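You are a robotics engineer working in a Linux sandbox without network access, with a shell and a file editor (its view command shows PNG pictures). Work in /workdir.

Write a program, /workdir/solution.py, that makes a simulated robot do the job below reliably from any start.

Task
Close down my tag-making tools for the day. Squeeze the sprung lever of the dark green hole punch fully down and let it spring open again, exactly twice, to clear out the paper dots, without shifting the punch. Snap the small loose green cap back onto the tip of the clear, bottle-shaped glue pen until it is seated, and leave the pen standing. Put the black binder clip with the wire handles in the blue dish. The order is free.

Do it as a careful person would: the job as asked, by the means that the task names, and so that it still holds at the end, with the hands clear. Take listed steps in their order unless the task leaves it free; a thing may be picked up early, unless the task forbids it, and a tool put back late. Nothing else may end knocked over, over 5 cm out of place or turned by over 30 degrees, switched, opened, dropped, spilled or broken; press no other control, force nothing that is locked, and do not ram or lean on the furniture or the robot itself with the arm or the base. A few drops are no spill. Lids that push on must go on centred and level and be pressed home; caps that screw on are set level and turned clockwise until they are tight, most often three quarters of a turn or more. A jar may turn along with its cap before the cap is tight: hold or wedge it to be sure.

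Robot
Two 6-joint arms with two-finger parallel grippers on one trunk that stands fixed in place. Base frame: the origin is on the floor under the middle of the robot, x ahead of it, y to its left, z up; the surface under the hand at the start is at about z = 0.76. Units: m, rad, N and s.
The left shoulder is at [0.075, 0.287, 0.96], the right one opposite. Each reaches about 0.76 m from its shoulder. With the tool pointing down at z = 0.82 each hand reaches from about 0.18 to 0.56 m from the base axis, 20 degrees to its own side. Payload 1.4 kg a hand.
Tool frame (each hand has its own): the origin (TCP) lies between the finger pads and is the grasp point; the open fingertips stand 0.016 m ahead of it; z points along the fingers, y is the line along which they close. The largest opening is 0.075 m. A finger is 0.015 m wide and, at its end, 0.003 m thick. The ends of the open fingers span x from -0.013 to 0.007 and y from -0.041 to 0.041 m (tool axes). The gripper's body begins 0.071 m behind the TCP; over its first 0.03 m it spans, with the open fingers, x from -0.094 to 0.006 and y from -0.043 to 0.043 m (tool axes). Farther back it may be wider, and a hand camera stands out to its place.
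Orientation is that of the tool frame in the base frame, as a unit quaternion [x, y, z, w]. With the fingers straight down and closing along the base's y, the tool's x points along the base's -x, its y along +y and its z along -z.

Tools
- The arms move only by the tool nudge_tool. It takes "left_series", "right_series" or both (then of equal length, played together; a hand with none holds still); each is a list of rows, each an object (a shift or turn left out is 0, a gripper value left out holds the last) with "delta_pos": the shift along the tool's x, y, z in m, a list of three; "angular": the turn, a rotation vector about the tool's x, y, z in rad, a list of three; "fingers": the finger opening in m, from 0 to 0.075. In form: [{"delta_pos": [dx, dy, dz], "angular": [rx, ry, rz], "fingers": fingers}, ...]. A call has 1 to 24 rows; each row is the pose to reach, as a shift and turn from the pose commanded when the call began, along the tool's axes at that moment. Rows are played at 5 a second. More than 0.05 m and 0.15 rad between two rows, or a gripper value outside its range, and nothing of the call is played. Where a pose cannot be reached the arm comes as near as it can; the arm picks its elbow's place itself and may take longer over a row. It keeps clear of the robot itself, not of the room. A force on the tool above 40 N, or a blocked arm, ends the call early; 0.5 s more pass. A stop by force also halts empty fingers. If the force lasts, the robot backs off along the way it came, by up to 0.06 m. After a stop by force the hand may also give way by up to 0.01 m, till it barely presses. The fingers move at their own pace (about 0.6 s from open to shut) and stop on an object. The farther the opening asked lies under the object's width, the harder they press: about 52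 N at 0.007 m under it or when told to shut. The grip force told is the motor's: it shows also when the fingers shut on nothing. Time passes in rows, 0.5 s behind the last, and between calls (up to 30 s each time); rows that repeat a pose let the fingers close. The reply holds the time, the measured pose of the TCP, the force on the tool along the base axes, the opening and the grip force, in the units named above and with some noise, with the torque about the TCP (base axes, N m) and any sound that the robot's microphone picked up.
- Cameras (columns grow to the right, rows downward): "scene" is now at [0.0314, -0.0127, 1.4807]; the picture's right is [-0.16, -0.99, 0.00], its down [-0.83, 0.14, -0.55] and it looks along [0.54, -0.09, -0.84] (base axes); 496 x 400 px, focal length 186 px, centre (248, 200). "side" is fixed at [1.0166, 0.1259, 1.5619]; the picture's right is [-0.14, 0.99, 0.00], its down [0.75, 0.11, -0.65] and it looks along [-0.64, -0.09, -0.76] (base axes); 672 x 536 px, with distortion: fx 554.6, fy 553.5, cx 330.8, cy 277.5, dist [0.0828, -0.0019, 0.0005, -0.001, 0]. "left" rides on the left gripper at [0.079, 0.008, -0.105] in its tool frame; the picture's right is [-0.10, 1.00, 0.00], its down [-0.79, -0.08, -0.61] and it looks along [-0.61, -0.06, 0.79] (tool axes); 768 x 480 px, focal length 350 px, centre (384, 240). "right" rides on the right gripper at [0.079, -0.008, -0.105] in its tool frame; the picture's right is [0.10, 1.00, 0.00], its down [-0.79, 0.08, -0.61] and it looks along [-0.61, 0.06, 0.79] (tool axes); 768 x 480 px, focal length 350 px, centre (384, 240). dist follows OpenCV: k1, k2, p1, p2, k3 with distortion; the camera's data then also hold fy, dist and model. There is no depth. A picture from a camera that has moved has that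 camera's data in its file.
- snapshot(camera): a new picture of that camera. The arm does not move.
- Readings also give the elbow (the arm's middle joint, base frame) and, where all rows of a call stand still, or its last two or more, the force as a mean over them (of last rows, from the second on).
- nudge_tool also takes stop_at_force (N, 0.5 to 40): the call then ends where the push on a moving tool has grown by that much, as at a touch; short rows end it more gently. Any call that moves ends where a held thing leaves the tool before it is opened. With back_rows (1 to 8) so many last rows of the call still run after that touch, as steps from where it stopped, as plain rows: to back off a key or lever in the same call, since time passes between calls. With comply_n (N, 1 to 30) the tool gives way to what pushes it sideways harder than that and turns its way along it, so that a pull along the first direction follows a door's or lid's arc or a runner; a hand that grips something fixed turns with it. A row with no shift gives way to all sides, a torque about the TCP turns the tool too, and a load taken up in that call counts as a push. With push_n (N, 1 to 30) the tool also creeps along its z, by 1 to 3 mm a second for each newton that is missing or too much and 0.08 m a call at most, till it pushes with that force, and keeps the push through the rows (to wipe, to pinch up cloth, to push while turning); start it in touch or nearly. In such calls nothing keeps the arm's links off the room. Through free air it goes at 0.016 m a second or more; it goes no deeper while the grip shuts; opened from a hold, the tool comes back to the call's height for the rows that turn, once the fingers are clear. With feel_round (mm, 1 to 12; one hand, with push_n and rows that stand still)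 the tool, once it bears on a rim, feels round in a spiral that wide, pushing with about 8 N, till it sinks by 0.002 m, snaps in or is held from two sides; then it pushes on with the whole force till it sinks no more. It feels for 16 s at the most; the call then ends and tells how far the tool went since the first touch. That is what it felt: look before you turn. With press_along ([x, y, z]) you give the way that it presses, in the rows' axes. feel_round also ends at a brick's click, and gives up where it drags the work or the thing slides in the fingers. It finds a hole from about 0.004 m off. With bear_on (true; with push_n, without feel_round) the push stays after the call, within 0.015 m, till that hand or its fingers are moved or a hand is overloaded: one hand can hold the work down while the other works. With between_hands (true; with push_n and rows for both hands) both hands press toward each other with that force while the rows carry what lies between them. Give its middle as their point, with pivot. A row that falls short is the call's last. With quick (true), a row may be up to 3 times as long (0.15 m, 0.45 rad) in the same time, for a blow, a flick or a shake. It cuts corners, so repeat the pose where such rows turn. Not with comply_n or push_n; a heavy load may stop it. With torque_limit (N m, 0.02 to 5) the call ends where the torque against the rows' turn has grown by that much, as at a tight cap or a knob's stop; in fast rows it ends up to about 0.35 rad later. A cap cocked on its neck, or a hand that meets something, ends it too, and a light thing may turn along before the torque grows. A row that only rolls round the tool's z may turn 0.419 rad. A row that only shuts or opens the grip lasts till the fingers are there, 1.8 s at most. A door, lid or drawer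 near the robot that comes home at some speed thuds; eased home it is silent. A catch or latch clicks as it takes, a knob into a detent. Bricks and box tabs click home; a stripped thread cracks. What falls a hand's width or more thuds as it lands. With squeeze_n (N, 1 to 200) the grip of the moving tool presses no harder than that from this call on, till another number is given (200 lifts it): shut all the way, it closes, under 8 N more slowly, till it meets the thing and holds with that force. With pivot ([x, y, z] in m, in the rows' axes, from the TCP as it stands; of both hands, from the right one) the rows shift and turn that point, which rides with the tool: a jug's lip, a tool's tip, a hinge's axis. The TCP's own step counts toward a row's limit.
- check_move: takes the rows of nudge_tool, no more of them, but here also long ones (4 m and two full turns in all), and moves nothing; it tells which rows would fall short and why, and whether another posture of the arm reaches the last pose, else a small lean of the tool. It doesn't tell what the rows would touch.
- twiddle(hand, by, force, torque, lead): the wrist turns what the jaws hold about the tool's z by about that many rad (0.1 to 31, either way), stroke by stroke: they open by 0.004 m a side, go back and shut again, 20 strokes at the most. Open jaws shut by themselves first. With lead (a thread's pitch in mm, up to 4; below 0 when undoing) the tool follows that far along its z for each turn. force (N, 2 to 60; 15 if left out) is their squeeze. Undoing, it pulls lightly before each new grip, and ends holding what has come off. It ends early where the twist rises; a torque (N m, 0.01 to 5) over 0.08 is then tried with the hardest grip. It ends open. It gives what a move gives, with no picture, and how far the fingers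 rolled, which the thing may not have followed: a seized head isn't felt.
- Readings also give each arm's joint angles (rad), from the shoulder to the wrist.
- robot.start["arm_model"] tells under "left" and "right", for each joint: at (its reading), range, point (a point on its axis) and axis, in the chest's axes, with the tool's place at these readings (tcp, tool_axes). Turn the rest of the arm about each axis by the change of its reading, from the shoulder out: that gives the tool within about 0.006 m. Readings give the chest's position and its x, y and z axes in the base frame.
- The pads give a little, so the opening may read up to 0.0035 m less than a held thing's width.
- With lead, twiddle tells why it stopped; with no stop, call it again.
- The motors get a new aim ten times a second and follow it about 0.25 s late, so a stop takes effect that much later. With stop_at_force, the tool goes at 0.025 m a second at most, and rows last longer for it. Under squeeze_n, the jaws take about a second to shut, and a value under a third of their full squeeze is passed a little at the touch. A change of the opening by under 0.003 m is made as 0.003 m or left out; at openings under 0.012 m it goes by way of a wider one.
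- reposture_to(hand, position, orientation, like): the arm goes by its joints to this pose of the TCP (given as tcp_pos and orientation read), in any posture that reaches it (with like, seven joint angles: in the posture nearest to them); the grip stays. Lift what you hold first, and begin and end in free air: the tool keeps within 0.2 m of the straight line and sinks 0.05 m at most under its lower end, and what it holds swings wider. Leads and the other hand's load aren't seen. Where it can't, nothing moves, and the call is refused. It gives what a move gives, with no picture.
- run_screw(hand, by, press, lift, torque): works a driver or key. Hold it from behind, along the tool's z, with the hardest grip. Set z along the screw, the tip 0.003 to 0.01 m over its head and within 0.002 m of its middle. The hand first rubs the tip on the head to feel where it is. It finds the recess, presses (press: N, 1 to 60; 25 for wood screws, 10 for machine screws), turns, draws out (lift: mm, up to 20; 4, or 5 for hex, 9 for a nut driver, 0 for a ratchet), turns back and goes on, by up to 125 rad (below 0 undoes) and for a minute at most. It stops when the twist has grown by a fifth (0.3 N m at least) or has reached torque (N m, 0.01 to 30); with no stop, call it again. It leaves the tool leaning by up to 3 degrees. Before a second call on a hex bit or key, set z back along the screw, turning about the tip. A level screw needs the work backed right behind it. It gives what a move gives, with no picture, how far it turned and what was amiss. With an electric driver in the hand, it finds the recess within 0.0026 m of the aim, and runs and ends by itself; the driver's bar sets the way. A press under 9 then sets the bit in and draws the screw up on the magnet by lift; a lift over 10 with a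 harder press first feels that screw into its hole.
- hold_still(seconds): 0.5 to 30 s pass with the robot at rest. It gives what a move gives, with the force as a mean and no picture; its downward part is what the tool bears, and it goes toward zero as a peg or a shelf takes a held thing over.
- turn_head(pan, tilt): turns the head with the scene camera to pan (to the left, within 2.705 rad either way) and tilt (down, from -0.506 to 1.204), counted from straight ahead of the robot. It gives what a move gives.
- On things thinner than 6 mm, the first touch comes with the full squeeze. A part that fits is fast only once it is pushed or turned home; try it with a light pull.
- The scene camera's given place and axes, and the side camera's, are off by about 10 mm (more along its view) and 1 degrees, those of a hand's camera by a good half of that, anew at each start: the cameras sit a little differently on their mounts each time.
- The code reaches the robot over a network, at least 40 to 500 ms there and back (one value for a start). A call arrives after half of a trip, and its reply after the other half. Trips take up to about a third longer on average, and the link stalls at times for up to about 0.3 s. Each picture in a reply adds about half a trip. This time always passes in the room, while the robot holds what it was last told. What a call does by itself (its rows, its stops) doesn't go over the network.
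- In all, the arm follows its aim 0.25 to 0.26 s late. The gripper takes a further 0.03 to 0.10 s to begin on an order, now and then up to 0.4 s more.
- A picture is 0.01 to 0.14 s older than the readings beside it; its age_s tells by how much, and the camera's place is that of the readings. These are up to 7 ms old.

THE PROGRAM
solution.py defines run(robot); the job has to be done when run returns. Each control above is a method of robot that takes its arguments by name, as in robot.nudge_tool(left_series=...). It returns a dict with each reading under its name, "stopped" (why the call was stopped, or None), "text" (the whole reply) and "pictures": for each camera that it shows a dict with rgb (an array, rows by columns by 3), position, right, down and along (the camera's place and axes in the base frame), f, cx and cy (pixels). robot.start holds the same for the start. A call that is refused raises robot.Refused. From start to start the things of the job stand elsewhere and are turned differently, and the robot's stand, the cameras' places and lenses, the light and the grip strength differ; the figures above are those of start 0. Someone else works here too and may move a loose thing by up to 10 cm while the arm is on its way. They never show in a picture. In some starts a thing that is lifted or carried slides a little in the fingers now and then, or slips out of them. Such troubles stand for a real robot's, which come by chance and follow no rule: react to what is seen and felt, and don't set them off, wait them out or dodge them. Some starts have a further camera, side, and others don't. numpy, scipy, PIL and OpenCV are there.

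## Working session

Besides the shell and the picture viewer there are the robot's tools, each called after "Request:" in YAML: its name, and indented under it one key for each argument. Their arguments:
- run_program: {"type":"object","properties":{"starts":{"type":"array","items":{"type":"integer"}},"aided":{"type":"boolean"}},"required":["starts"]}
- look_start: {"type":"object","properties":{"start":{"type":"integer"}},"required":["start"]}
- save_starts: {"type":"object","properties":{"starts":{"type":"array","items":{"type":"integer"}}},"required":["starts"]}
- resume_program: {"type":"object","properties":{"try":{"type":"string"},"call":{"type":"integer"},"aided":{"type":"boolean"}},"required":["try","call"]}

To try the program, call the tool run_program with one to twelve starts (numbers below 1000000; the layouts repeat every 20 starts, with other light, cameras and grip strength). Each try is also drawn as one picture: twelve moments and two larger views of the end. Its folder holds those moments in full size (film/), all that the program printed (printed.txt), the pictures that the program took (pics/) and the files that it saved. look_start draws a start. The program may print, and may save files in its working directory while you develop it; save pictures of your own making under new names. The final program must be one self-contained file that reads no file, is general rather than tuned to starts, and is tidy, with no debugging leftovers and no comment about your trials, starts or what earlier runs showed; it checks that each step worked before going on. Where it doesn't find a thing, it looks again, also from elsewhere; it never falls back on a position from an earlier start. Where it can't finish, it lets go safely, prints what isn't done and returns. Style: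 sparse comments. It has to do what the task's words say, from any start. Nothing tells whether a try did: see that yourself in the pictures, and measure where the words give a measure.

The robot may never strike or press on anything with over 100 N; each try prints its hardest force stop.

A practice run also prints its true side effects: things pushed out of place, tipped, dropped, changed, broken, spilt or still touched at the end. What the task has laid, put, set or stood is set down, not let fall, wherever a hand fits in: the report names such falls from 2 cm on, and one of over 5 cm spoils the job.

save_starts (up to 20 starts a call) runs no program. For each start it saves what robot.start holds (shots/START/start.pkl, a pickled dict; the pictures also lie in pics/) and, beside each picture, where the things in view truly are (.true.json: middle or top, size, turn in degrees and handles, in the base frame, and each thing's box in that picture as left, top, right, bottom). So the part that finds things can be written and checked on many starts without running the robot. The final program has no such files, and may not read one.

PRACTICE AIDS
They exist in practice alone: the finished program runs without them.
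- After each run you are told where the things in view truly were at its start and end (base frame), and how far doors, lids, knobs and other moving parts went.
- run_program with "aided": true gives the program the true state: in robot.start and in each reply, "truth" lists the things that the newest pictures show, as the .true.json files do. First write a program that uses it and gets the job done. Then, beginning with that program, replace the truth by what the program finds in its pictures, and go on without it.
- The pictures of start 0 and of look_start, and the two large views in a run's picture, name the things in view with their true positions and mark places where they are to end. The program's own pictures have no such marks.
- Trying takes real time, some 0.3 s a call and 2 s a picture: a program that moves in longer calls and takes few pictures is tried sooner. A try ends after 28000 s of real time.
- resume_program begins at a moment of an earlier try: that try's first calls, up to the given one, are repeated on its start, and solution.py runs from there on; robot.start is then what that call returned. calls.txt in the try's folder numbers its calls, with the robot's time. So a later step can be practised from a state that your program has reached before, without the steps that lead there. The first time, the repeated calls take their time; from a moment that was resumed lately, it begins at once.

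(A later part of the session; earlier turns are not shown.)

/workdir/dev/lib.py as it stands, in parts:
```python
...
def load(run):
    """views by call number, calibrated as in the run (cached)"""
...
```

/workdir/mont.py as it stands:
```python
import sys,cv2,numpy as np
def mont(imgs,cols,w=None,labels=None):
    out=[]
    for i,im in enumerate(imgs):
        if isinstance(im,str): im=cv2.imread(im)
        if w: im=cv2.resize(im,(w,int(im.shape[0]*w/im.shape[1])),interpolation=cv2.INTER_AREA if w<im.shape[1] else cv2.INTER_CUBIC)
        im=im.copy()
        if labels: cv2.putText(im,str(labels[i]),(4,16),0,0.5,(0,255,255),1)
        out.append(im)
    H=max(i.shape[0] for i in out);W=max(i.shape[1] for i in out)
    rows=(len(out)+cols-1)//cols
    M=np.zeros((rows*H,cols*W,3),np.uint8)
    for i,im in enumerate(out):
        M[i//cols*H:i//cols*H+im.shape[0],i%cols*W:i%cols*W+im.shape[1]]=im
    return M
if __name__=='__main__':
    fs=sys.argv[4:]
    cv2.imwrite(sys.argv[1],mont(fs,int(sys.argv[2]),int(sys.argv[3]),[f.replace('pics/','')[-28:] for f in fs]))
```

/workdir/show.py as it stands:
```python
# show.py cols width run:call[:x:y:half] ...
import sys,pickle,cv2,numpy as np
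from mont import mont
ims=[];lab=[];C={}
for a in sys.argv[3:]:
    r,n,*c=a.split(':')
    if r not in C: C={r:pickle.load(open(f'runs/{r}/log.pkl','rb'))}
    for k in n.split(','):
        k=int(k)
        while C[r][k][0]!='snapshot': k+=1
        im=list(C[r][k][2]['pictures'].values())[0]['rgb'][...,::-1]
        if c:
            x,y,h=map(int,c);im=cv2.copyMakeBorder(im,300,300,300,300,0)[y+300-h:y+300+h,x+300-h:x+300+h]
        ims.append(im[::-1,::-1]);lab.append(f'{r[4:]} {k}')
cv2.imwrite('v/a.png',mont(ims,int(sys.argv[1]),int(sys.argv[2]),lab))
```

Request:
run_program:
  starts: [10,13,15,41,60]

```text
start 10: the program ran to its end; ended at 301 s after 210 calls; force stops 0; side effects: glue pen tipped; glue pen was pushed out of place; picture: runs/017_start10/film.png
truly, at the start (base frame, m): punch lever middle [0.333, -0.191, 0.81], turned to -0.0 degrees (shut 0.0, open 22.0); glue pen middle [0.525, 0.03, 0.817], turned -136.0 degrees; binder clip middle [0.573, 0.057, 0.768], turned 51.0 degrees; blue sorting dish middle [0.595, 0.177, 0.776], turned -57.0 degrees; rose-gold stapler middle [0.437, -0.382, 0.774], turned -32.0 degrees; staple magazine middle [0.444, -0.373, 0.774], turned to -0.0 degrees (shut 0.0, open 4.0); pale yellow card middle [0.456, -0.495, 0.76], turned -141.0 degrees; art brush middle [0.35, -0.612, 0.765], turned -45.0 degrees; stapler arm middle [0.461, -0.359, 0.774], turned to -0.0 degrees (shut 0.0, open 7.0); brown kraft card middle [0.475, -0.388, 0.76], turned -101.0 degrees; cap of the glue pen middle [0.481, -0.014, 0.769], turned -135.0 degrees; cut-out tea card middle [0.488, -0.555, 0.764], turned -149.0 degrees; narrow dust flap of the white box middle [0.553, -0.515, 0.81], turned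 to -0.0 degrees (shut 155.0, open 0.0); one-hole punch middle [0.322, -0.18, 0.78], turned -135.0 degrees; open white scrap box middle [0.513, -0.565, 0.782], turned -139.0 degrees; piece of inked corrugated board middle [0.55, -0.486, 0.762], turned -135.0 degrees
truly, at the end (base frame, m): punch lever middle [0.333, -0.191, 0.81], turned to -0.0 degrees (shut 0.0, open 22.0); glue pen middle [0.612, -0.031, 0.774], turned -126.0 degrees; binder clip middle [0.573, 0.057, 0.768], turned 51.0 degrees; blue sorting dish middle [0.595, 0.177, 0.776], turned -57.0 degrees; strip of white gauze middle [0.223, -0.477, 0.761], its own corners [[0.257, -0.412, 0.761], [0.16, -0.521, 0.76], [0.187, -0.544, 0.76], [0.283, -0.434, 0.762]], 96% lying open; rose-gold stapler middle [0.437, -0.382, 0.774], turned -32.0 degrees; art brush middle [0.35, -0.612, 0.765], turned -45.0 degrees; staple magazine middle [0.444, -0.373, 0.774], turned to -0.0 degrees (shut 0.0, open 4.0); pale yellow card middle [0.456, -0.495, 0.76], turned -141.0 degrees; stapler arm middle [0.461, -0.359, 0.774], turned to -0.0 degrees (shut 0.0, open 7.0); brown kraft card middle [0.475, -0.388, 0.76], turned -101.0 degrees; cut-out tea card middle [0.488, -0.555, 0.764], turned -149.0 degrees; open white scrap box middle [0.513, -0.565, 0.782], turned -139.0 degrees; narrow dust flap of the white box middle [0.553, -0.515, 0.81], turned to -0.0 degrees (shut 155.0, open 0.0); piece of inked corrugated board middle [0.55, -0.486, 0.762], turned -135.0 degrees; strip of peeled liner middle [0.546, -0.496, 0.764], turned -152.0 degrees
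truly, parts that move: punch lever turns from 0 (shut) to 22 (open) degrees: -0 at the start, -0 to 22 on the way, -0 at the end; staple magazine turns from 0 (shut) to 4 (open) degrees: -0 at the start, -0 to -0 on the way, -0 at the end; stapler arm turns from 0 (shut) to 7 (open) degrees: -0 at the start, -0 to -0 on the way, -0 at the end; narrow dust flap of the white box turns from 155 (shut) to 0 (open) degrees: -0 at the start, -0 to -0 on the way, -0 at the end; barcode flap of the game carton turns from -5 (shut) to 150 (open) degrees: -0 at the start, -2.3 to -0 on the way, -2.3 at the end; blue side tab of the game carton turns from -5 (shut) to 150 (open) degrees: -0 at the start, -0 to -0 on the way, -0 at the end
Not done: capping the glue pen (the cap is nowhere to be seen).
Not done: putting the clip in the dish (no hand can get at the clip).

start 13: the program ran to its end; ended at 255 s after 164 calls; force stops 0; side effects: none; picture: runs/017_start13/film.png
truly, at the start (base frame, m): punch lever middle [0.297, -0.226, 0.81], turned to -0.0 degrees (shut 0.0, open 22.0); glue pen middle [0.385, -0.194, 0.817], turned 170.0 degrees; binder clip middle [0.503, 0.148, 0.768], turned -91.0 degrees; blue sorting dish middle [0.643, 0.127, 0.776], turned 49.0 degrees; one-hole punch middle [0.286, -0.216, 0.78], turned -135.0 degrees; cap of the glue pen middle [0.445, -0.049, 0.769], turned -135.0 degrees; stapler arm middle [0.426, -0.394, 0.774], turned to -0.0 degrees (shut 0.0, open 7.0); staple magazine middle [0.408, -0.408, 0.774], turned to -0.0 degrees (shut 0.0, open 4.0); cream hang card with a checked header middle [0.547, -0.27, 0.762], turned -130.0 degrees; rose-gold stapler middle [0.402, -0.417, 0.774], turned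 -32.0 degrees; plain white card middle [0.573, -0.279, 0.76], turned -142.0 degrees; brown kraft card middle [0.439, -0.424, 0.76], turned -101.0 degrees; blue side tab of the game carton middle [0.626, -0.175, 0.772], turned to -0.0 degrees (shut -5.0, open 150.0); aged tan card middle [0.512, -0.391, 0.761], turned -180.0 degrees; strip of tape backing middle [0.52, -0.416, 0.762], its own corners [[0.522, -0.402, 0.763], [0.51, -0.427, 0.762], [0.517, -0.432, 0.762], [0.528, -0.404, 0.763]], 100% lying open; windmill postage stamp middle [0.622, -0.301, 0.762], turned -131.0 degrees
truly, at the end (base frame, m): punch lever middle [0.297, -0.226, 0.81], turned to -0.0 degrees (shut 0.0, open 22.0); glue pen middle [0.385, -0.195, 0.817], turned 171.0 degrees; binder clip middle [0.647, 0.125, 0.772], turned -106.0 degrees; blue sorting dish middle [0.643, 0.127, 0.776], turned 49.0 degrees; strip of white gauze middle [0.187, -0.513, 0.761], its own corners [[0.221, -0.447, 0.761], [0.124, -0.556, 0.76], [0.152, -0.579, 0.76], [0.248, -0.469, 0.762]], 96% lying open; rose-gold stapler middle [0.402, -0.417, 0.774], turned -32.0 degrees; staple magazine middle [0.408, -0.408, 0.774], turned to -0.0 degrees (shut 0.0, open 4.0); pale yellow card middle [0.421, -0.531, 0.76], turned -141.0 degrees; stapler arm middle [0.426, -0.394, 0.774], turned to -0.0 degrees (shut 0.0, open 7.0); art brush middle [0.315, -0.647, 0.765], turned -45.0 degrees; brown kraft card middle [0.439, -0.424, 0.76], turned -101.0 degrees; cut-out tea card middle [0.452, -0.59, 0.764], turned -149.0 degrees; narrow dust flap of the white box middle [0.518, -0.551, 0.81], turned to -0.0 degrees (shut 155.0, open 0.0); open white scrap box middle [0.477, -0.601, 0.782], turned -139.0 degrees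; cap of the glue pen middle [0.385, -0.195, 0.87], turned -149.0 degrees; piece of inked corrugated board middle [0.515, -0.522, 0.762], turned -135.0 degrees
truly, parts that move: punch lever turns from 0 (shut) to 22 (open) degrees: -0 at the start, -0 to 22 on the way, -0 at the end; stapler arm turns from 0 (shut) to 7 (open) degrees: -0 at the start, -0 to -0 on the way, -0 at the end; staple magazine turns from 0 (shut) to 4 (open) degrees: -0 at the start, -0 to -0 on the way, -0 at the end; blue side tab of the game carton turns from -5 (shut) to 150 (open) degrees: -0 at the start, -0 to -0 on the way, -0 at the end; narrow dust flap of the white box turns from 155 (shut) to 0 (open) degrees: -0 at the start, -0 to -0 on the way, -0 at the end; barcode flap of the game carton turns from -5 (shut) to 150 (open) degrees: -0 at the start, -0 to -0 on the way, -0 at the end

start 15: the program ran to its end; ended at 299 s after 177 calls; force stops 0; side effects: none; picture: runs/017_start15/film.png
truly, at the start (base frame, m): punch lever middle [0.57, -0.15, 0.81], turned to -0.0 degrees (shut 0.0, open 22.0); glue pen middle [0.42, -0.022, 0.817], turned 6.0 degrees; binder clip middle [0.451, 0.147, 0.768], turned 57.0 degrees; blue sorting dish middle [0.623, 0.196, 0.776], turned -10.0 degrees; cap of the glue pen middle [0.55, 0.08, 0.769], turned -90.0 degrees; one-hole punch middle [0.555, -0.15, 0.78], turned -90.0 degrees
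truly, at the end (base frame, m): punch lever middle [0.571, -0.15, 0.81], turned to -0.0 degrees (shut 0.0, open 22.0); glue pen middle [0.421, -0.022, 0.817], turned 6.0 degrees; binder clip middle [0.615, 0.196, 0.772], turned 79.0 degrees; blue sorting dish middle [0.622, 0.196, 0.776], turned -10.0 degrees
truly, parts that move: punch lever turns from 0 (shut) to 22 (open) degrees: -0 at the start, -0 to 22 on the way, -0 at the end; blue side tab of the game carton turns from -5 (shut) to 150 (open) degrees: -0 at the start, -0 to -0 on the way, -0 at the end; barcode flap of the game carton turns from -5 (shut) to 150 (open) degrees: -0 at the start, -0 to -0 on the way, -0 at the end; stapler arm turns from 0 (shut) to 7 (open) degrees: -0 at the start, -0 to -0 on the way, -0 at the end; staple magazine turns from 0 (shut) to 4 (open) degrees: -0 at the start, -0 to -0 on the way, -0 at the end

start 41: the program ran to its end; ended at 289 s after 173 calls; force stops 0; side effects: none; picture: runs/017_start41/film.png
truly, at the start (base frame, m): punch lever middle [0.333, -0.12, 0.81], turned to -0.0 degrees (shut 0.0, open 22.0); glue pen middle [0.479, -0.064, 0.817], turned 123.0 degrees; binder clip middle [0.483, 0.199, 0.768], turned 127.0 degrees; blue sorting dish middle [0.547, 0.121, 0.776], turned -53.0 degrees; one-hole punch middle [0.322, -0.11, 0.78], turned -135.0 degrees; cap of the glue pen middle [0.481, 0.057, 0.769], turned -135.0 degrees; staple magazine middle [0.444, -0.302, 0.774], turned to -0.0 degrees (shut 0.0, open 4.0); stapler arm middle [0.461, -0.288, 0.774], turned to -0.0 degrees (shut 0.0, open 7.0); rose-gold stapler middle [0.437, -0.311, 0.774], turned -32.0 degrees; brown kraft card middle [0.475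, -0.318, 0.76], turned -101.0 degrees; cream hang card with a checked header middle [0.582, -0.164, 0.762], turned -130.0 degrees; aged tan card middle [0.547, -0.285, 0.761], turned -180.0 degrees; plain white card middle [0.608, -0.173, 0.76], turned -142.0 degrees; strip of tape backing middle [0.555, -0.31, 0.762], its own corners [[0.557, -0.296, 0.763], [0.546, -0.321, 0.762], [0.552, -0.326, 0.762], [0.564, -0.298, 0.763]], 100% lying open
truly, at the end (base frame, m): punch lever middle [0.333, -0.12, 0.81], turned to -0.0 degrees (shut 0.0, open 22.0); glue pen middle [0.479, -0.065, 0.817], turned 123.0 degrees; binder clip middle [0.541, 0.125, 0.772], turned 70.0 degrees; blue sorting dish middle [0.547, 0.121, 0.776], turned -53.0 degrees; art brush middle [0.35, -0.541, 0.765], turned -45.0 degrees; pale yellow card middle [0.456, -0.424, 0.76], turned -141.0 degrees; rose-gold stapler middle [0.437, -0.311, 0.774], turned -32.0 degrees; cut-out tea card middle [0.488, -0.484, 0.764], turned -149.0 degrees; open white scrap box middle [0.512, -0.495, 0.782], turned -139.0 degrees; staple magazine middle [0.444, -0.302, 0.774], turned to -0.0 degrees (shut 0.0, open 4.0); narrow dust flap of the white box middle [0.553, -0.445, 0.81], turned to -0.0 degrees (shut 155.0, open 0.0); stapler arm middle [0.461, -0.288, 0.774], turned to -0.0 degrees (shut 0.0, open 7.0); cut-out ticket card middle [0.525, -0.524, 0.764], turned -123.0 degrees; brown kraft card middle [0.475, -0.318, 0.76], turned -101.0 degrees; cap of the craft glue middle [0.609, -0.468, 0.884], turned 177.0 degrees; strip of peeled liner middle [0.545, -0.426, 0.764], turned -152.0 degrees
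truly, parts that move: punch lever turns from 0 (shut) to 22 (open) degrees: -0 at the start, -0 to 22 on the way, -0 at the end; staple magazine turns from 0 (shut) to 4 (open) degrees: -0 at the start, -0 to -0 on the way, -0 at the end; stapler arm turns from 0 (shut) to 7 (open) degrees: -0 at the start, -0 to -0 on the way, -0 at the end; narrow dust flap of the white box turns from 155 (shut) to 0 (open) degrees: -0 at the start, -0 to -0 on the way, -0 at the end; blue side tab of the game carton turns from -5 (shut) to 150 (open) degrees: -0 at the start, -0 to -0 on the way, -0 at the end; barcode flap of the game carton turns from -5 (shut) to 150 (open) degrees: -0 at the start, -0 to -0 on the way, -0 at the end

start 60: the program ran to its end; ended at 290 s after 179 calls; force stops 0; side effects: none; picture: runs/017_start60/film.png
truly, at the start (base frame, m): punch lever middle [0.333, -0.191, 0.81], turned to -0.0 degrees (shut 0.0, open 22.0); glue pen middle [0.382, -0.062, 0.817], turned -58.0 degrees; binder clip middle [0.433, 0.09, 0.768], turned 45.0 degrees; blue sorting dish middle [0.722, 0.173, 0.776], turned -109.0 degrees; one-hole punch middle [0.322, -0.18, 0.78], turned -135.0 degrees; cap of the glue pen middle [0.481, -0.014, 0.769], turned -135.0 degrees; stapler arm middle [0.461, -0.359, 0.774], turned to -0.0 degrees (shut 0.0, open 7.0); staple magazine middle [0.444, -0.373, 0.774], turned to -0.0 degrees (shut 0.0, open 4.0); rose-gold stapler middle [0.437, -0.382, 0.774], turned -32.0 degrees; cream hang card with a checked header middle [0.582, -0.235, 0.762], turned -130.0 degrees; brown kraft card middle [0.475, -0.388, 0.76], turned -101.0 degrees; plain white card middle [0.608, -0.244, 0.76], turned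 -142.0 degrees; aged tan card middle [0.547, -0.356, 0.761], turned -180.0 degrees; strip of tape backing middle [0.555, -0.381, 0.762], its own corners [[0.557, -0.366, 0.763], [0.546, -0.392, 0.762], [0.552, -0.396, 0.762], [0.564, -0.368, 0.763]], 100% lying open; blue side tab of the game carton middle [0.662, -0.139, 0.772], turned to -0.0 degrees (shut -5.0, open 150.0); windmill postage stamp middle [0.658, -0.266, 0.762], turned -131.0 degrees
truly, at the end (base frame, m): punch lever middle [0.333, -0.191, 0.81], turned to -0.0 degrees (shut 0.0, open 22.0); glue pen middle [0.382, -0.063, 0.817], turned -58.0 degrees; binder clip middle [0.7, 0.176, 0.776], turned 77.0 degrees; blue sorting dish middle [0.716, 0.174, 0.776], turned -105.0 degrees; strip of white gauze middle [0.223, -0.477, 0.761], its own corners [[0.257, -0.412, 0.761], [0.16, -0.521, 0.76], [0.187, -0.544, 0.76], [0.283, -0.434, 0.762]], 96% lying open; art brush middle [0.35, -0.612, 0.765], turned -45.0 degrees; rose-gold stapler middle [0.437, -0.382, 0.774], turned -32.0 degrees; staple magazine middle [0.444, -0.373, 0.774], turned to -0.0 degrees (shut 0.0, open 4.0); pale yellow card middle [0.456, -0.495, 0.76], turned -141.0 degrees; stapler arm middle [0.461, -0.359, 0.774], turned to -0.0 degrees (shut 0.0, open 7.0); brown kraft card middle [0.475, -0.388, 0.76], turned -101.0 degrees; cut-out tea card middle [0.488, -0.555, 0.764], turned -149.0 degrees; open white scrap box middle [0.513, -0.565, 0.782], turned -139.0 degrees; narrow dust flap of the white box middle [0.553, -0.515, 0.81], turned to -0.0 degrees (shut 155.0, open 0.0); piece of inked corrugated board middle [0.55, -0.486, 0.762], turned -135.0 degrees; strip of peeled liner middle [0.546, -0.496, 0.764],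 turned -152.0 degrees
truly, parts that move: punch lever turns from 0 (shut) to 22 (open) degrees: -0 at the start, -0 to 22 on the way, -0 at the end; stapler arm turns from 0 (shut) to 7 (open) degrees: -0 at the start, -0 to -0 on the way, -0 at the end; staple magazine turns from 0 (shut) to 4 (open) degrees: -0 at the start, -0 to -0 on the way, -0 at the end; blue side tab of the game carton turns from -5 (shut) to 150 (open) degrees: -0 at the start, -0 to -0 on the way, -0 at the end; narrow dust flap of the white box turns from 155 (shut) to 0 (open) degrees: -0 at the start, -0 to -0 on the way, -0 at the end; barcode flap of the game carton turns from -5 (shut) to 150 (open) degrees: -0 at the start, -0 to -0 on the way, -0 at the end
```

```bash
cd /workdir && python3 sumry.py 017 | cut -c1-1200; sed -n 1,200p runs/017_start10/notes.txt | sed -n '/plan cap/,/capped/p' | cut -c1-170 | head -70
```

```text
017_start10 minlink 4|cap:0.88, 0.78, 0.6|pen:0.78|punch:0.85|clip:0.64|dish:0.93|@36 REPLY ['every row is in reach']|@37 REPLY ['every row is in reach']|@38 REPLY ['every row is in reach']|@39 REPLY ['every row is in reach']|@40 REPLY ['every row is in reach']|@41 REPLY ['every row is in reach']|@42 REPLY ['every row is in reach']|@43 REPLY ['every row is in reach']|cap 1.965 R|@60 REPLY ['every row is in reach']|axis 0.33 [-0.5 -0.25 0. ]|axis 0.36 [-0.5 0. 0. ]|snap@9.0|@94 capped 0.92 1.0 [2.6 0.1 0. ]|@95 REPLY ['every row is in reach']|@96 REPLY ['every row is in reach']|cap 1.135|@97 REPLY ['every row is in reach']|@98 REPLY ['every row is in reach']|@99 REPLY ['every row is in reach']|@100 REPLY ['every row is in reach']|shift lef|@113 REPLY ['heard: thud']|@115 AGAIN the fingers missed the cap|@115 TROUBLE no hand can get at the clip|@118 REPLY ['every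 row is in reach']|punch 0.8 R|T|L26.5/32.1|T|L26.5/32.4|@176 cap:0.6, 0.6, 0.6None|@192 cap:0.6, 0.6, 0.6None|@209 cap:0.6, 0.6, 0.6None|@209 TROUBLE the cap is nowhere to be seen|@209 TROUBLE no hand can get at the clip
017_start13 minlink 5|cap:0.88, 0.75, 0.6|pen:0.7|punch:0.88|clip:0.88|dish:0.94|@36 REPLY ['every row is in reach']|@37 REPLY ['every row is in reach']|@38 REPLY ['every row is in reach']|cap 0.959 R|@53 REPLY ['every row is in reach']|snap@9.0|@79 capped 0.91 1.0 [ 0.4 -0.4 0. ]|@81 REPLY ['every row is in reach']|clip 0.16|@91 REPLY ['every row is in reach']|drop 0.0|@91 low|blk0.54|@104 REPLY ['every row is in reach']|@105 REPLY ["right hand would fall short: row 8 (row 8: the arm would meet the robot's body; short by 0.021 m and 0.07 rad; no clear posture reaches the last pose from here; it does with the tool turned by [-0.227, 0.14,|@106 REPLY ["right hand would fall short: row 8 (row 8: the arm would meet the robot's body; short by 0.031 m and 0.105 rad; no clear posture reaches the last pose from here; it does with the tool turned by [-0.175, 0.19|@107 REPLY ["right hand would fall short: row 8 (row 8: the arm would meet the robot's body; short by 0.05 m and 0.175 rad; no clear posture reaches the last pose from here; it does with the tool turned by [-0.244, 0.07,|@108 REPLY ['every row is in reach']|punch 1.3 R|@113 BLIND hole punch|@115 check hole punch 0.92 0.16 [ -0.6 0
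017_start15 minlink 5|cap:0.86, 0.73, 0.6|pen:0.76|punch:0.81|clip:0.86|dish:0.88|@36 REPLY ['every row is in reach']|@37 REPLY ['every row is in reach']|cap 1.138|@53 held 0.96 [-0.2 -1.6] 0.01|@55 REPLY ['every row is in reach']|@61 held 0.67 [-0.6 1.1] 0.01|snap@10.5|@83 capped 0.93 1.0 [ 0.7 -0.5 0. ]|@85 REPLY ['every row is in reach']|clip 0.03|@99 REPLY ['every row is in reach']|@100 REPLY ['every row is in reach']|drop 0.22|@100 low|blk0.97|@112 REPLY ['every row is in reach']|punch 1.9 R|@117 BLIND hole punch|@119 BLIND hole punch|T|L25.7/24.5|@133 REPLY ['stopped in row 2 (right hand): the arm was blocked (hand on something outside); the commanded pose is now the measured one']|@140 REPLY ['every row is in reach']|punch 1.9 R|@146 BLIND hole punch|@148 BLIND hole punch|T|L25.5/23.2|@164 REPLY ['stopped in row 2 (right hand): the arm was blocked (hand on something outside); the commanded pose is now the measured one']|@173 capped 0.93 1.0 [0.2 0.1 0. ]|blk0.94
017_start41 minlink 4|cap:0.89, 0.75, 0.6|pen:0.71|punch:0.84|clip:0.83|dish:0.94|@36 REPLY ['every row is in reach']|@37 REPLY ['every row is in reach']|@38 REPLY ['every row is in reach']|@39 REPLY ['every row is in reach']|cap 1.587 R|@56 held 0.98 [ 0.7 -1.4] 0.0116|@58 REPLY ['every row is in reach']|snap@10.5|@89 capped 0.88 1.0 [ 0.7 -0.5 0. ]|@91 REPLY ['every row is in reach']|@92 REPLY ['every row is in reach']|@93 REPLY ['every row is in reach']|clip 1.55|@104 REPLY ['every row is in reach']|drop 0.0|@104 low|blk1.02|@116 REPLY ['every row is in reach']|punch 0.9 R|T|L26.3/30.3|T|L25.9/30.7|@169 capped 0.88 1.0 [0. 0. 0.]|blk1.05
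017_start60 minlink 4|cap:0.88, 0.74, 0.6|pen:0.76|punch:0.83|clip:0.86|dish:0.93|@36 REPLY ['every row is in reach']|@37 REPLY ['every row is in reach']|cap 1.116|@50 held 0.99 [ 0.1 -1.9] 0.0099|@52 REPLY ['every row is in reach']|snap@9.0|@80 capped 0.92 1.0 [ 0.3 -0.3 0. ]|@81 REPLY ['every row is in reach']|@82 REPLY ['every row is in reach']|clip 0.55|@96 REPLY ['every row is in reach']|drop 1.34|@104 UNSETTLED [ 1.4 0.4 3.3 0.2 -9. 0.5]|@105 check blue dish 0.82 1.0 [-9.4 3.4 0. ]|@112 dish:0.74[0.7216 0.1652 0. ]|@113 REPLY ['every row is in reach']|drop 1.02|@113 low|@117 check blue dish 0.82 1.0 [-4.9 3.3 0. ]|blk0.89|@125 REPLY ['every row is in reach']|punch 0.9 R|T|L25.0/30.4|T|L24.8/31.5|@176 capped 0.92 1.0 [ 0. -0.2 0. ]|blk0.92
[43] plan cap 1.9657028377610142 right [ 0.5505  0.363  -0.7518]
[45]   check glue pen 0.81 1.0 [-0.2 -0.3  0. ]
[49]   check cap 0.94 1.0 [0.5 0.4 0. ]
[51]   check cap 0.94 1.0 [0.3 0.1 0. ]
[53]   check cap 0.88 1.0 [0.4 0.5 0. ]
[56]   settle 3 [-0.   0.1  0.3 -0.4  2.9 -1. ]
[58]   held 0.99 [ 0.3 -1.1] 0.011
[58]   RIM [ 0.4756 -0.0259  0.7605] [ 0.4758 -0.0251  0.7611] [ 0.5532  0.3649 -0.7488] [ 0.4759 -0.0257  0.    ] [0.5204 0.0165 0.    ]
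[60] REPLY ['every row is in reach']
[66]   settle 2 [ 0.7  0.2  1.7  5.4 -7.1 -2. ]
[67]   held 0.97 [-0.2 -0.2] 0.011
[67]   RIM [0.5212 0.0151 0.8791] [0.52   0.0161 0.8781] [ 0.5446  0.3724 -0.7515] None [0.5204 0.0165 0.    ]
[67]   axis 0.33 [-0.5  -0.25  0.  ]
[67]   off 1.7
[69]   settle 2 [ 0.   0.3  0.6  3.8 -3.3 -4.3]
[70]   held 0.97 [0. 0.] 0.011
[70]   RIM [0.5212 0.0162 0.8789] [0.5196 0.0174 0.8788] [ 0.5464  0.3734 -0.7496] None [0.5204 0.0165 0.    ]
[70]   axis 0.36 [-0.5  0.   0. ]
[70]   off 0.9
[72]   settle 2 [-0.3 -0.   0.4  2.9 -1.7 -3.3]
[72]   lower [  0.3   0.  117.1] [ 1.6  7.2  0.3  0.6 -3.6  1.9]
[73]   lower [ -0.5  -0.5 115.7] [ 1.8 12.  -3.6  1.  -3.6  2.1]
[74]   lower [ -0.7  -0.7 113.6] [ 2.1 12.9 -3.7 -2.7 -3.7  2.3]
[75]   lower [ -0.3   0.2 114.1] [ 1.4 18.  -3.8 -3.4 -3.7  2.4]
[76]   lower [  0.7   0.9 112.3] [ 1.  17.4 -3.7  1.8 -3.5  2.6]
[77]   lower [ -0.1  -0.  107.3] [ 1.7 11.7 -3.6  1.6 -1.4  2.8]
[78]   lower [  0.1   0.2 105.8] [ 1.8 13.1 -4.5  3.5 -1.1  0.9]
[79]   lower [ -0.   -0.  104.2] [ 1.8 14.2 -4.4  2.4 -0.8  3. ]
[80]   lower [ -0.1   0.1 103.3] [ 0.9 16.6 -4.4  1.4 -2.6  3.1]
[81]   press 1.5 [  0.3  -0.3 101.4] [-2.5, -1.5, 3.6] 2.4 [-0.8 -2.8 -0.   0.7 -0.1  0. ]
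[82]   press 3.0 [  0.2   0.2 100.7] [-0.8, -1.5, 3.6] 3.7 [-0.8 -1.8  2.  -3.3 -2.1  2. ]
[83]   press 4.5 [  0.3   0.9 100. ] [-3.2, -3.2, 4.3] 5.0 [ 0.2  0.2  2.  -6.3 -2.1  2. ]
[84]   press 6.0 [ 1.3  1.2 99.6] [-4.1, -3.9, 5.4] 6.3 [ -0.8   2.2   2.  -11.3  -3.1   2. ]
[85]   press 7.5 [ 1.7  2.1 98.6] [-3.6, -3.5, 7.6] 7.4 [  0.2   4.2   4.  -18.3  -3.1   2. ]
[86] REPLY ['heard: snap']
[86]   press 9.0 [-0.1  1.6 97.2] [-1.5, -2.0, 8.3] 8.7 [ -0.8   5.2   4.  -11.3  -9.1   4. ]
[87]   press 11.0 [-0.2  1.5 96.1] [-1.3, -0.1, 10.7] 10.5 [ -0.8   7.2   4.  -11.3  -9.1   4. ]
[88]   press eased [  2.3   2.  101.6] [-0.1, -0.1, 0.8]
[94]   capped 0.92 1.0 [2.6 0.1 0. ]
[96] plan cap 1.1357157914527245 left [ 0.3478 -0.2128 -0.9131]
[97] REPLY ['every row is in reach']
[98] REPLY ['every row is in reach']
[99] REPLY ['every row is in reach']
[100] REPLY ['every row is in reach']
[100] plan shift left (np.float64(0.9210448564343721), array([-0.018 , -0.0312,  0.    ]))
[102]   check glue pen 0.68 1.0 [-1.2  0.2  0. ]
[106]   check cap 0.92 1.0 [ 0.  -0.1  0. ]
[108]   check cap 0.93 1.0 [0.1 0.  0. ]
[110]   check cap 0.91 1.0 [ 0.1 -0.2  0. ]
[112]   settle 2 [-0.3  0.1 -0.1 -1.5 -2.9  2.1]
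[113] REPLY ['heard: thud']
[115] AGAIN the fingers missed the cap
[115] TROUBLE no hand can get at the clip
[118] REPLY ['every row is in reach']
[118] plan punch 0.8742189710379913 right [ 0.2844  0.0804 -0.9553]
[121]   check hole punch 0.88 0.79 [-1.4 -0.1 77.7]
[123]   check hole punch 0.85 1.0 [1.5 1.3 8.1]
[128]   settle 4 [  0.4   0.4  -0.6   5.  -16.9   1.9]
[129]   lever 1.3 3.4 [1.3, 0.5, 6.0] [ 0.1 -1.   0.2]
[130]   lever 2.4 6.8 [1.3, 0.1, 6.6] [-0.7 -0.6 -0. ]
[131]   lever 4.4 9.4 [-1.6, -0.2, 8.8] [-0.7 -0.5 -0. ]
[132]   lever 7.0 11.2 [-0.2, 0.0, 11.9] [-1.6 -0.2 -0.2]
[133]   lever 9.6 13.1 [-3.6, 0.2, 13.3] [-0.8 -0.5 -0. ]
[134]   lever 11.8 15.4 [0.4, 0.1, 16.4] [-1.9 -0.2 -0.1]
[135]   lever 14.2 17.6 [-2.1, 0.6, 19.0] [-2.3 -0.2 -0.1]
[136]   lever 16.6 19.8 [-2.1, 0.5, 20.5] [-2.   0.2 -0.1]
[137]   lever 19.1 21.9 [-3.7, 0.5, 23.1] [-2.   0.2  0. ]
[138]   lever 21.9 23.9 [-3.5, -1.0, 25.9] [-3.2  0.1  0.1]
[139] REPLY ['heard: thud']
[139]   lever 24.8 25.7 [-2.2, 0.8, 26.8] [-5.4 -0.9  0.3]
```

View /workdir/runs/017_start10/film.png

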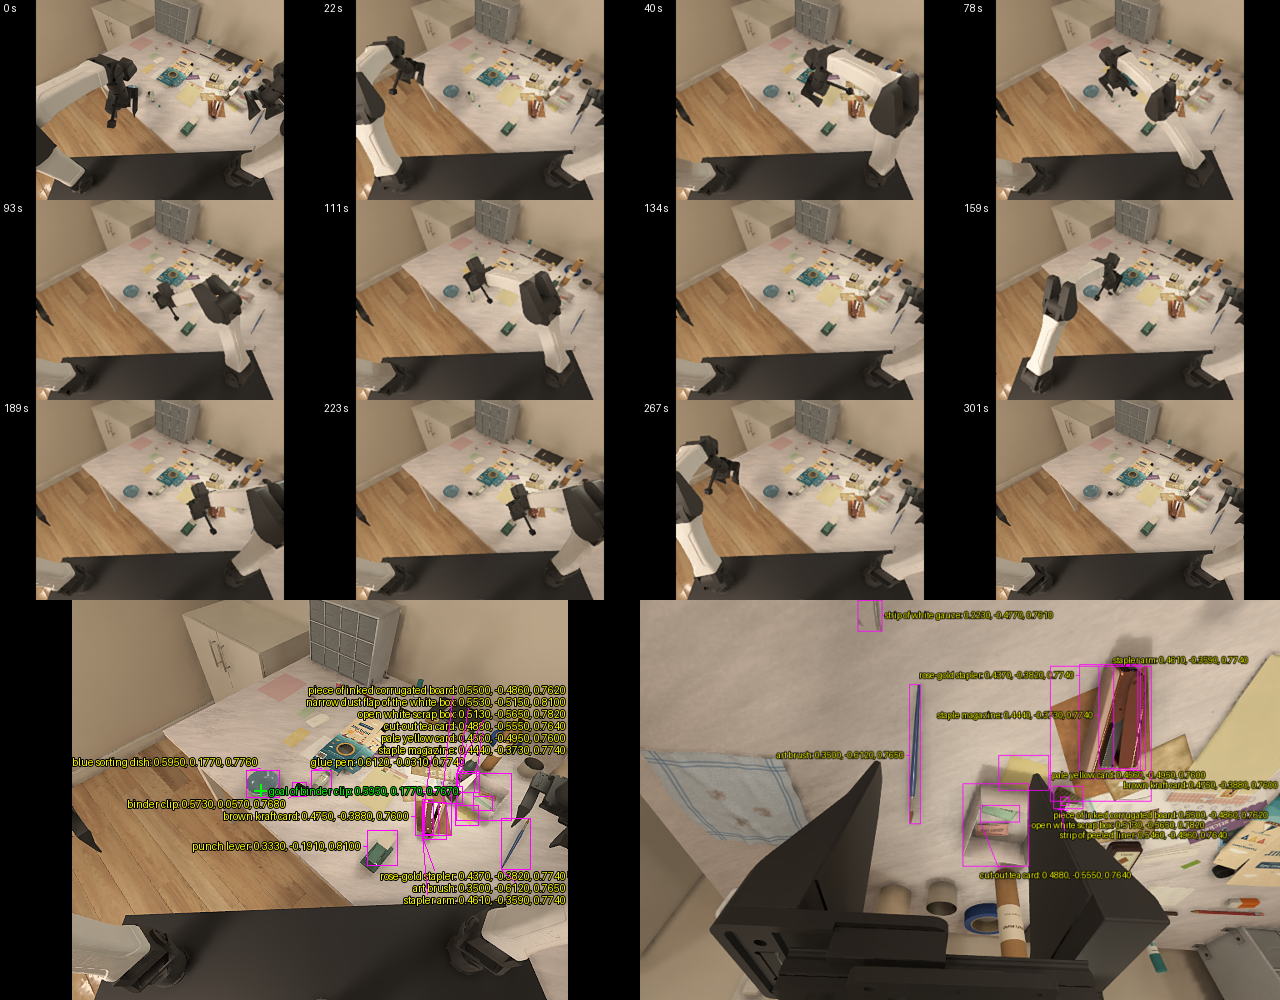

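```bash
cd /workdir && python3 show.py 2 600 017_start10:108,110 >/dev/null; python3 - <<'E'
import pickle
L=pickle.load(open('runs/017_start10/log.pkl','rb'))
for i in range(109,116):
    n,kw,r=L[i];print(i,n,[r.get('left_'+k) for k in('tcp_pos','width','grasp_force','force')],r.get('stopped'),r.get('t'))
L=pickle.load(open('runs/017_start15/log.pkl','rb'))
for i in range(126,137):
    n,kw,r=L[i];print(i,n,[r.get('right_'+k) for k in('tcp_pos','force','joint angles')],r.get('stopped'),r.get('t'))
E
grep -A16 "^\[119\]" runs/017_start15/notes.txt | cut -c1-120 | tail -14; sed -n '/plan clip/,/black/p' runs/017_start60/notes.txt | cut -c1-150
```

```text
109 nudge_tool [[0.5262, 0.0377, 0.8723], 0.0439, 0.0, [0.4, 0.9, -0.8]] None 152.5
110 snapshot [None, None, None, None] None None
111 nudge_tool [[0.5253, 0.0377, 0.8687], 0.0439, 0.1, [-10.3, 5.8, -1.5]] None 154.3
112 nudge_tool [[0.5258, 0.0385, 0.8681], 0.0439, 0.1, [-6.9, 3.6, -1.8]] None 155.2
113 nudge_tool [[0.5273, 0.0373, 0.8691], 0.0, 45.0, [-0.1, -0.6, 0.9]] None 157.0
114 nudge_tool [[0.5253, 0.0383, 0.8664], 0.0437, 0.0, [-3.9, 1.6, -0.3]] None 158.8
115 nudge_tool [[0.5091, 0.0481, 0.8995], 0.0437, 0.0, [4.4, -2.2, 1.5]] None 160.7
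126 nudge_tool [[0.5939, -0.1568, 0.8212], [0.7, 0.4, 12.4], [0.243, 1.038, 0.0, 0.913, 0.78, 1.515, 0.035]] None 217.2
127 nudge_tool [[0.5939, -0.1569, 0.8174], [-6.7, -2.1, 12.8], [0.243, 1.042, 0.0, 0.922, 0.768, 1.517, 0.033]] None 218.4
128 nudge_tool [[0.5942, -0.1573, 0.8144], [-1.1, -0.2, 16.3], [0.241, 1.047, 0.0, 0.923, 0.761, 1.515, 0.033]] None 219.6
129 nudge_tool [[0.5944, -0.1572, 0.8108], [-2.9, -1.2, 19.6], [0.243, 1.054, 0.0, 0.923, 0.757, 1.517, 0.033]] None 220.7
130 nudge_tool [[0.5941, -0.1575, 0.807], [-1.4, -0.5, 21.4], [0.241, 1.063, 0.0, 0.923, 0.752, 1.515, 0.033]] None 221.8
131 nudge_tool [[0.593, -0.1571, 0.8026], [-3.8, 0.0, 23.3], [0.243, 1.063, 0.0, 0.937, 0.74, 1.517, 0.033]] None 223.0
132 nudge_tool [[0.5917, -0.1583, 0.7972], [-1.2, -0.1, 27.1], [0.241, 1.065, 0.0, 0.956, 0.723, 1.517, 0.033]] None 224.1
133 nudge_tool [[0.6014, -0.1567, 0.825], [-6.9, -1.1, 7.7], [0.241, 1.019, 0.0, 0.946, 0.723, 1.518, 0.033]] stopped in row 2 (right hand): the arm was blocked (hand on something outside); the commanded pose is now the measured one 225.5
134 hold_still [[0.6016, -0.1566, 0.8255], [-7.2, -1.4, 8.5], [0.241, 1.018, 0.0, 0.944, 0.724, 1.518, 0.033]] None 227.2
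135 nudge_tool [[0.5927, -0.1561, 0.8306], [0.1, -0.2, 5.7], [0.244, 1.019, 0.0, 0.915, 0.794, 1.515, 0.037]] None 228.6
136 nudge_tool [[0.5859, -0.1568, 0.8356], [-9.3, -2.8, -0.4], [0.246, 1.026, 0.0, 0.871, 0.866, 1.511, 0.037]] None 230.2
[124]   lever 2.7 5.7 [-9.6, -2.5, 5.9] [-0.6 -1.1 -0.2]
[125]   lever 4.6 8.2 [0.3, 0.3, 9.3] [-0.3 -1.4 -0.1]
[126]   lever 7.8 10.4 [0.7, 0.4, 12.4] [-0.8 -1.6 -0.1]
[127]   lever 10.8 12.5 [-6.7, -2.1, 12.8] [-1.5 -2.1 -0.2]
[128]   lever 12.7 15.0 [-1.1, -0.2, 16.3] [-1.  -2.7 -0.1]
[129]   lever 15.3 17.5 [-2.9, -1.2, 19.6] [-1.7 -2.  -0.1]
[130]   lever 18.6 19.8 [-1.4, -0.5, 21.4] [-1.8 -2.8 -0. ]
[131]   lever 21.3 22.4 [-3.8, 0.0, 23.3] [-3.1 -2.3  0.1]
[132] REPLY ['heard: thud']
[132]   lever 25.7 24.5 [-1.2, -0.1, 27.1] [-4.  -3.9  0.5]
[133] REPLY ['stopped in row 2 (right hand): the arm was blocked (hand on something outside); the commanded pose is now 
[140] REPLY ['every row is in reach']
[140] plan punch 1.9914273935792501 right [ 0.4203  0.1119 -0.9004]
[143]   check glue pen 0.65 1.0 [-0.1  0.   0. ]
[82] plan clip 0.5517135525061863 [ 0.4796 -0.4844 -0.7317]
[84]   check glue pen 0.68 1.0 [-0.3  0.3  0. ]
[88]   check binder clip 0.85 1.0 [  0.1   0.  -27.5]
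[90]   check binder clip 0.76 1.0 [ -0.   -0.2 -48.3]
[90]   settle 0 [ 1.   0.1  2.1 -1.7 -4.3 -1.2]
[93]   settle 2 [ 0.4 -0.2  0.7 -0.2  2.  -2.4]
[94]   clip width 0.0309
[96] REPLY ['every row is in reach']
[96] plan drop 1.3449999999999998 [ 0.7161 -0.1475 -0.6822] [-0.0166  0.0034  0.0426]
[100]   check blue dish 0.93 1.0 [-0.6  1.2  0. ]
[100]   settle 0 [ 0.7  0.8 -4.9  2.2  0.7  0.6]
[104]   UNSETTLED [ 1.4  0.4  3.3  0.2 -9.   0.5]
[104]   clip width 0.0309
[105]   check blue dish 0.82 1.0 [-9.4  3.4  0. ]
[112] find blue dish 6 [np.float64(0.74)] [0.7216 0.1652 0.    ]
[113] REPLY ['every row is in reach']
[113] plan drop 1.0249999999999997 [ 0.7164 -0.1461 -0.6822] [-0.0087  0.0018  0.0319]
[113]   low
[115]   check blue dish 0.91 1.0 [-0.4  0.2  0. ]
[115]   settle 0 [ 0.6  0.4 -5.5  1.1 -4.3 -3.2]
[116]   settle 0 [ 1.3  1.  -1.5 -0.2 -4.  -2.7]
[116]   clip width 0.0309
[117]   check blue dish 0.82 1.0 [-4.9  3.3  0. ]
[123]   check blue dish 0.86 1.0 [-0.3 -0.4  0. ]
[123]   black in dish 0.89
```

View /workdir/v/a.png

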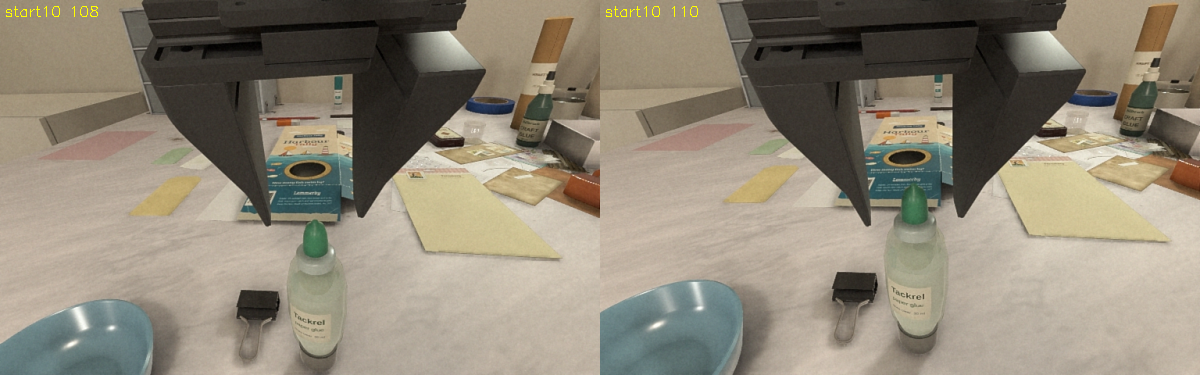

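```bash
cd /workdir && python3 show.py 2 500 017_start15:117,119 017_start13:113,115 >/dev/null
```

```text
(no output)
```

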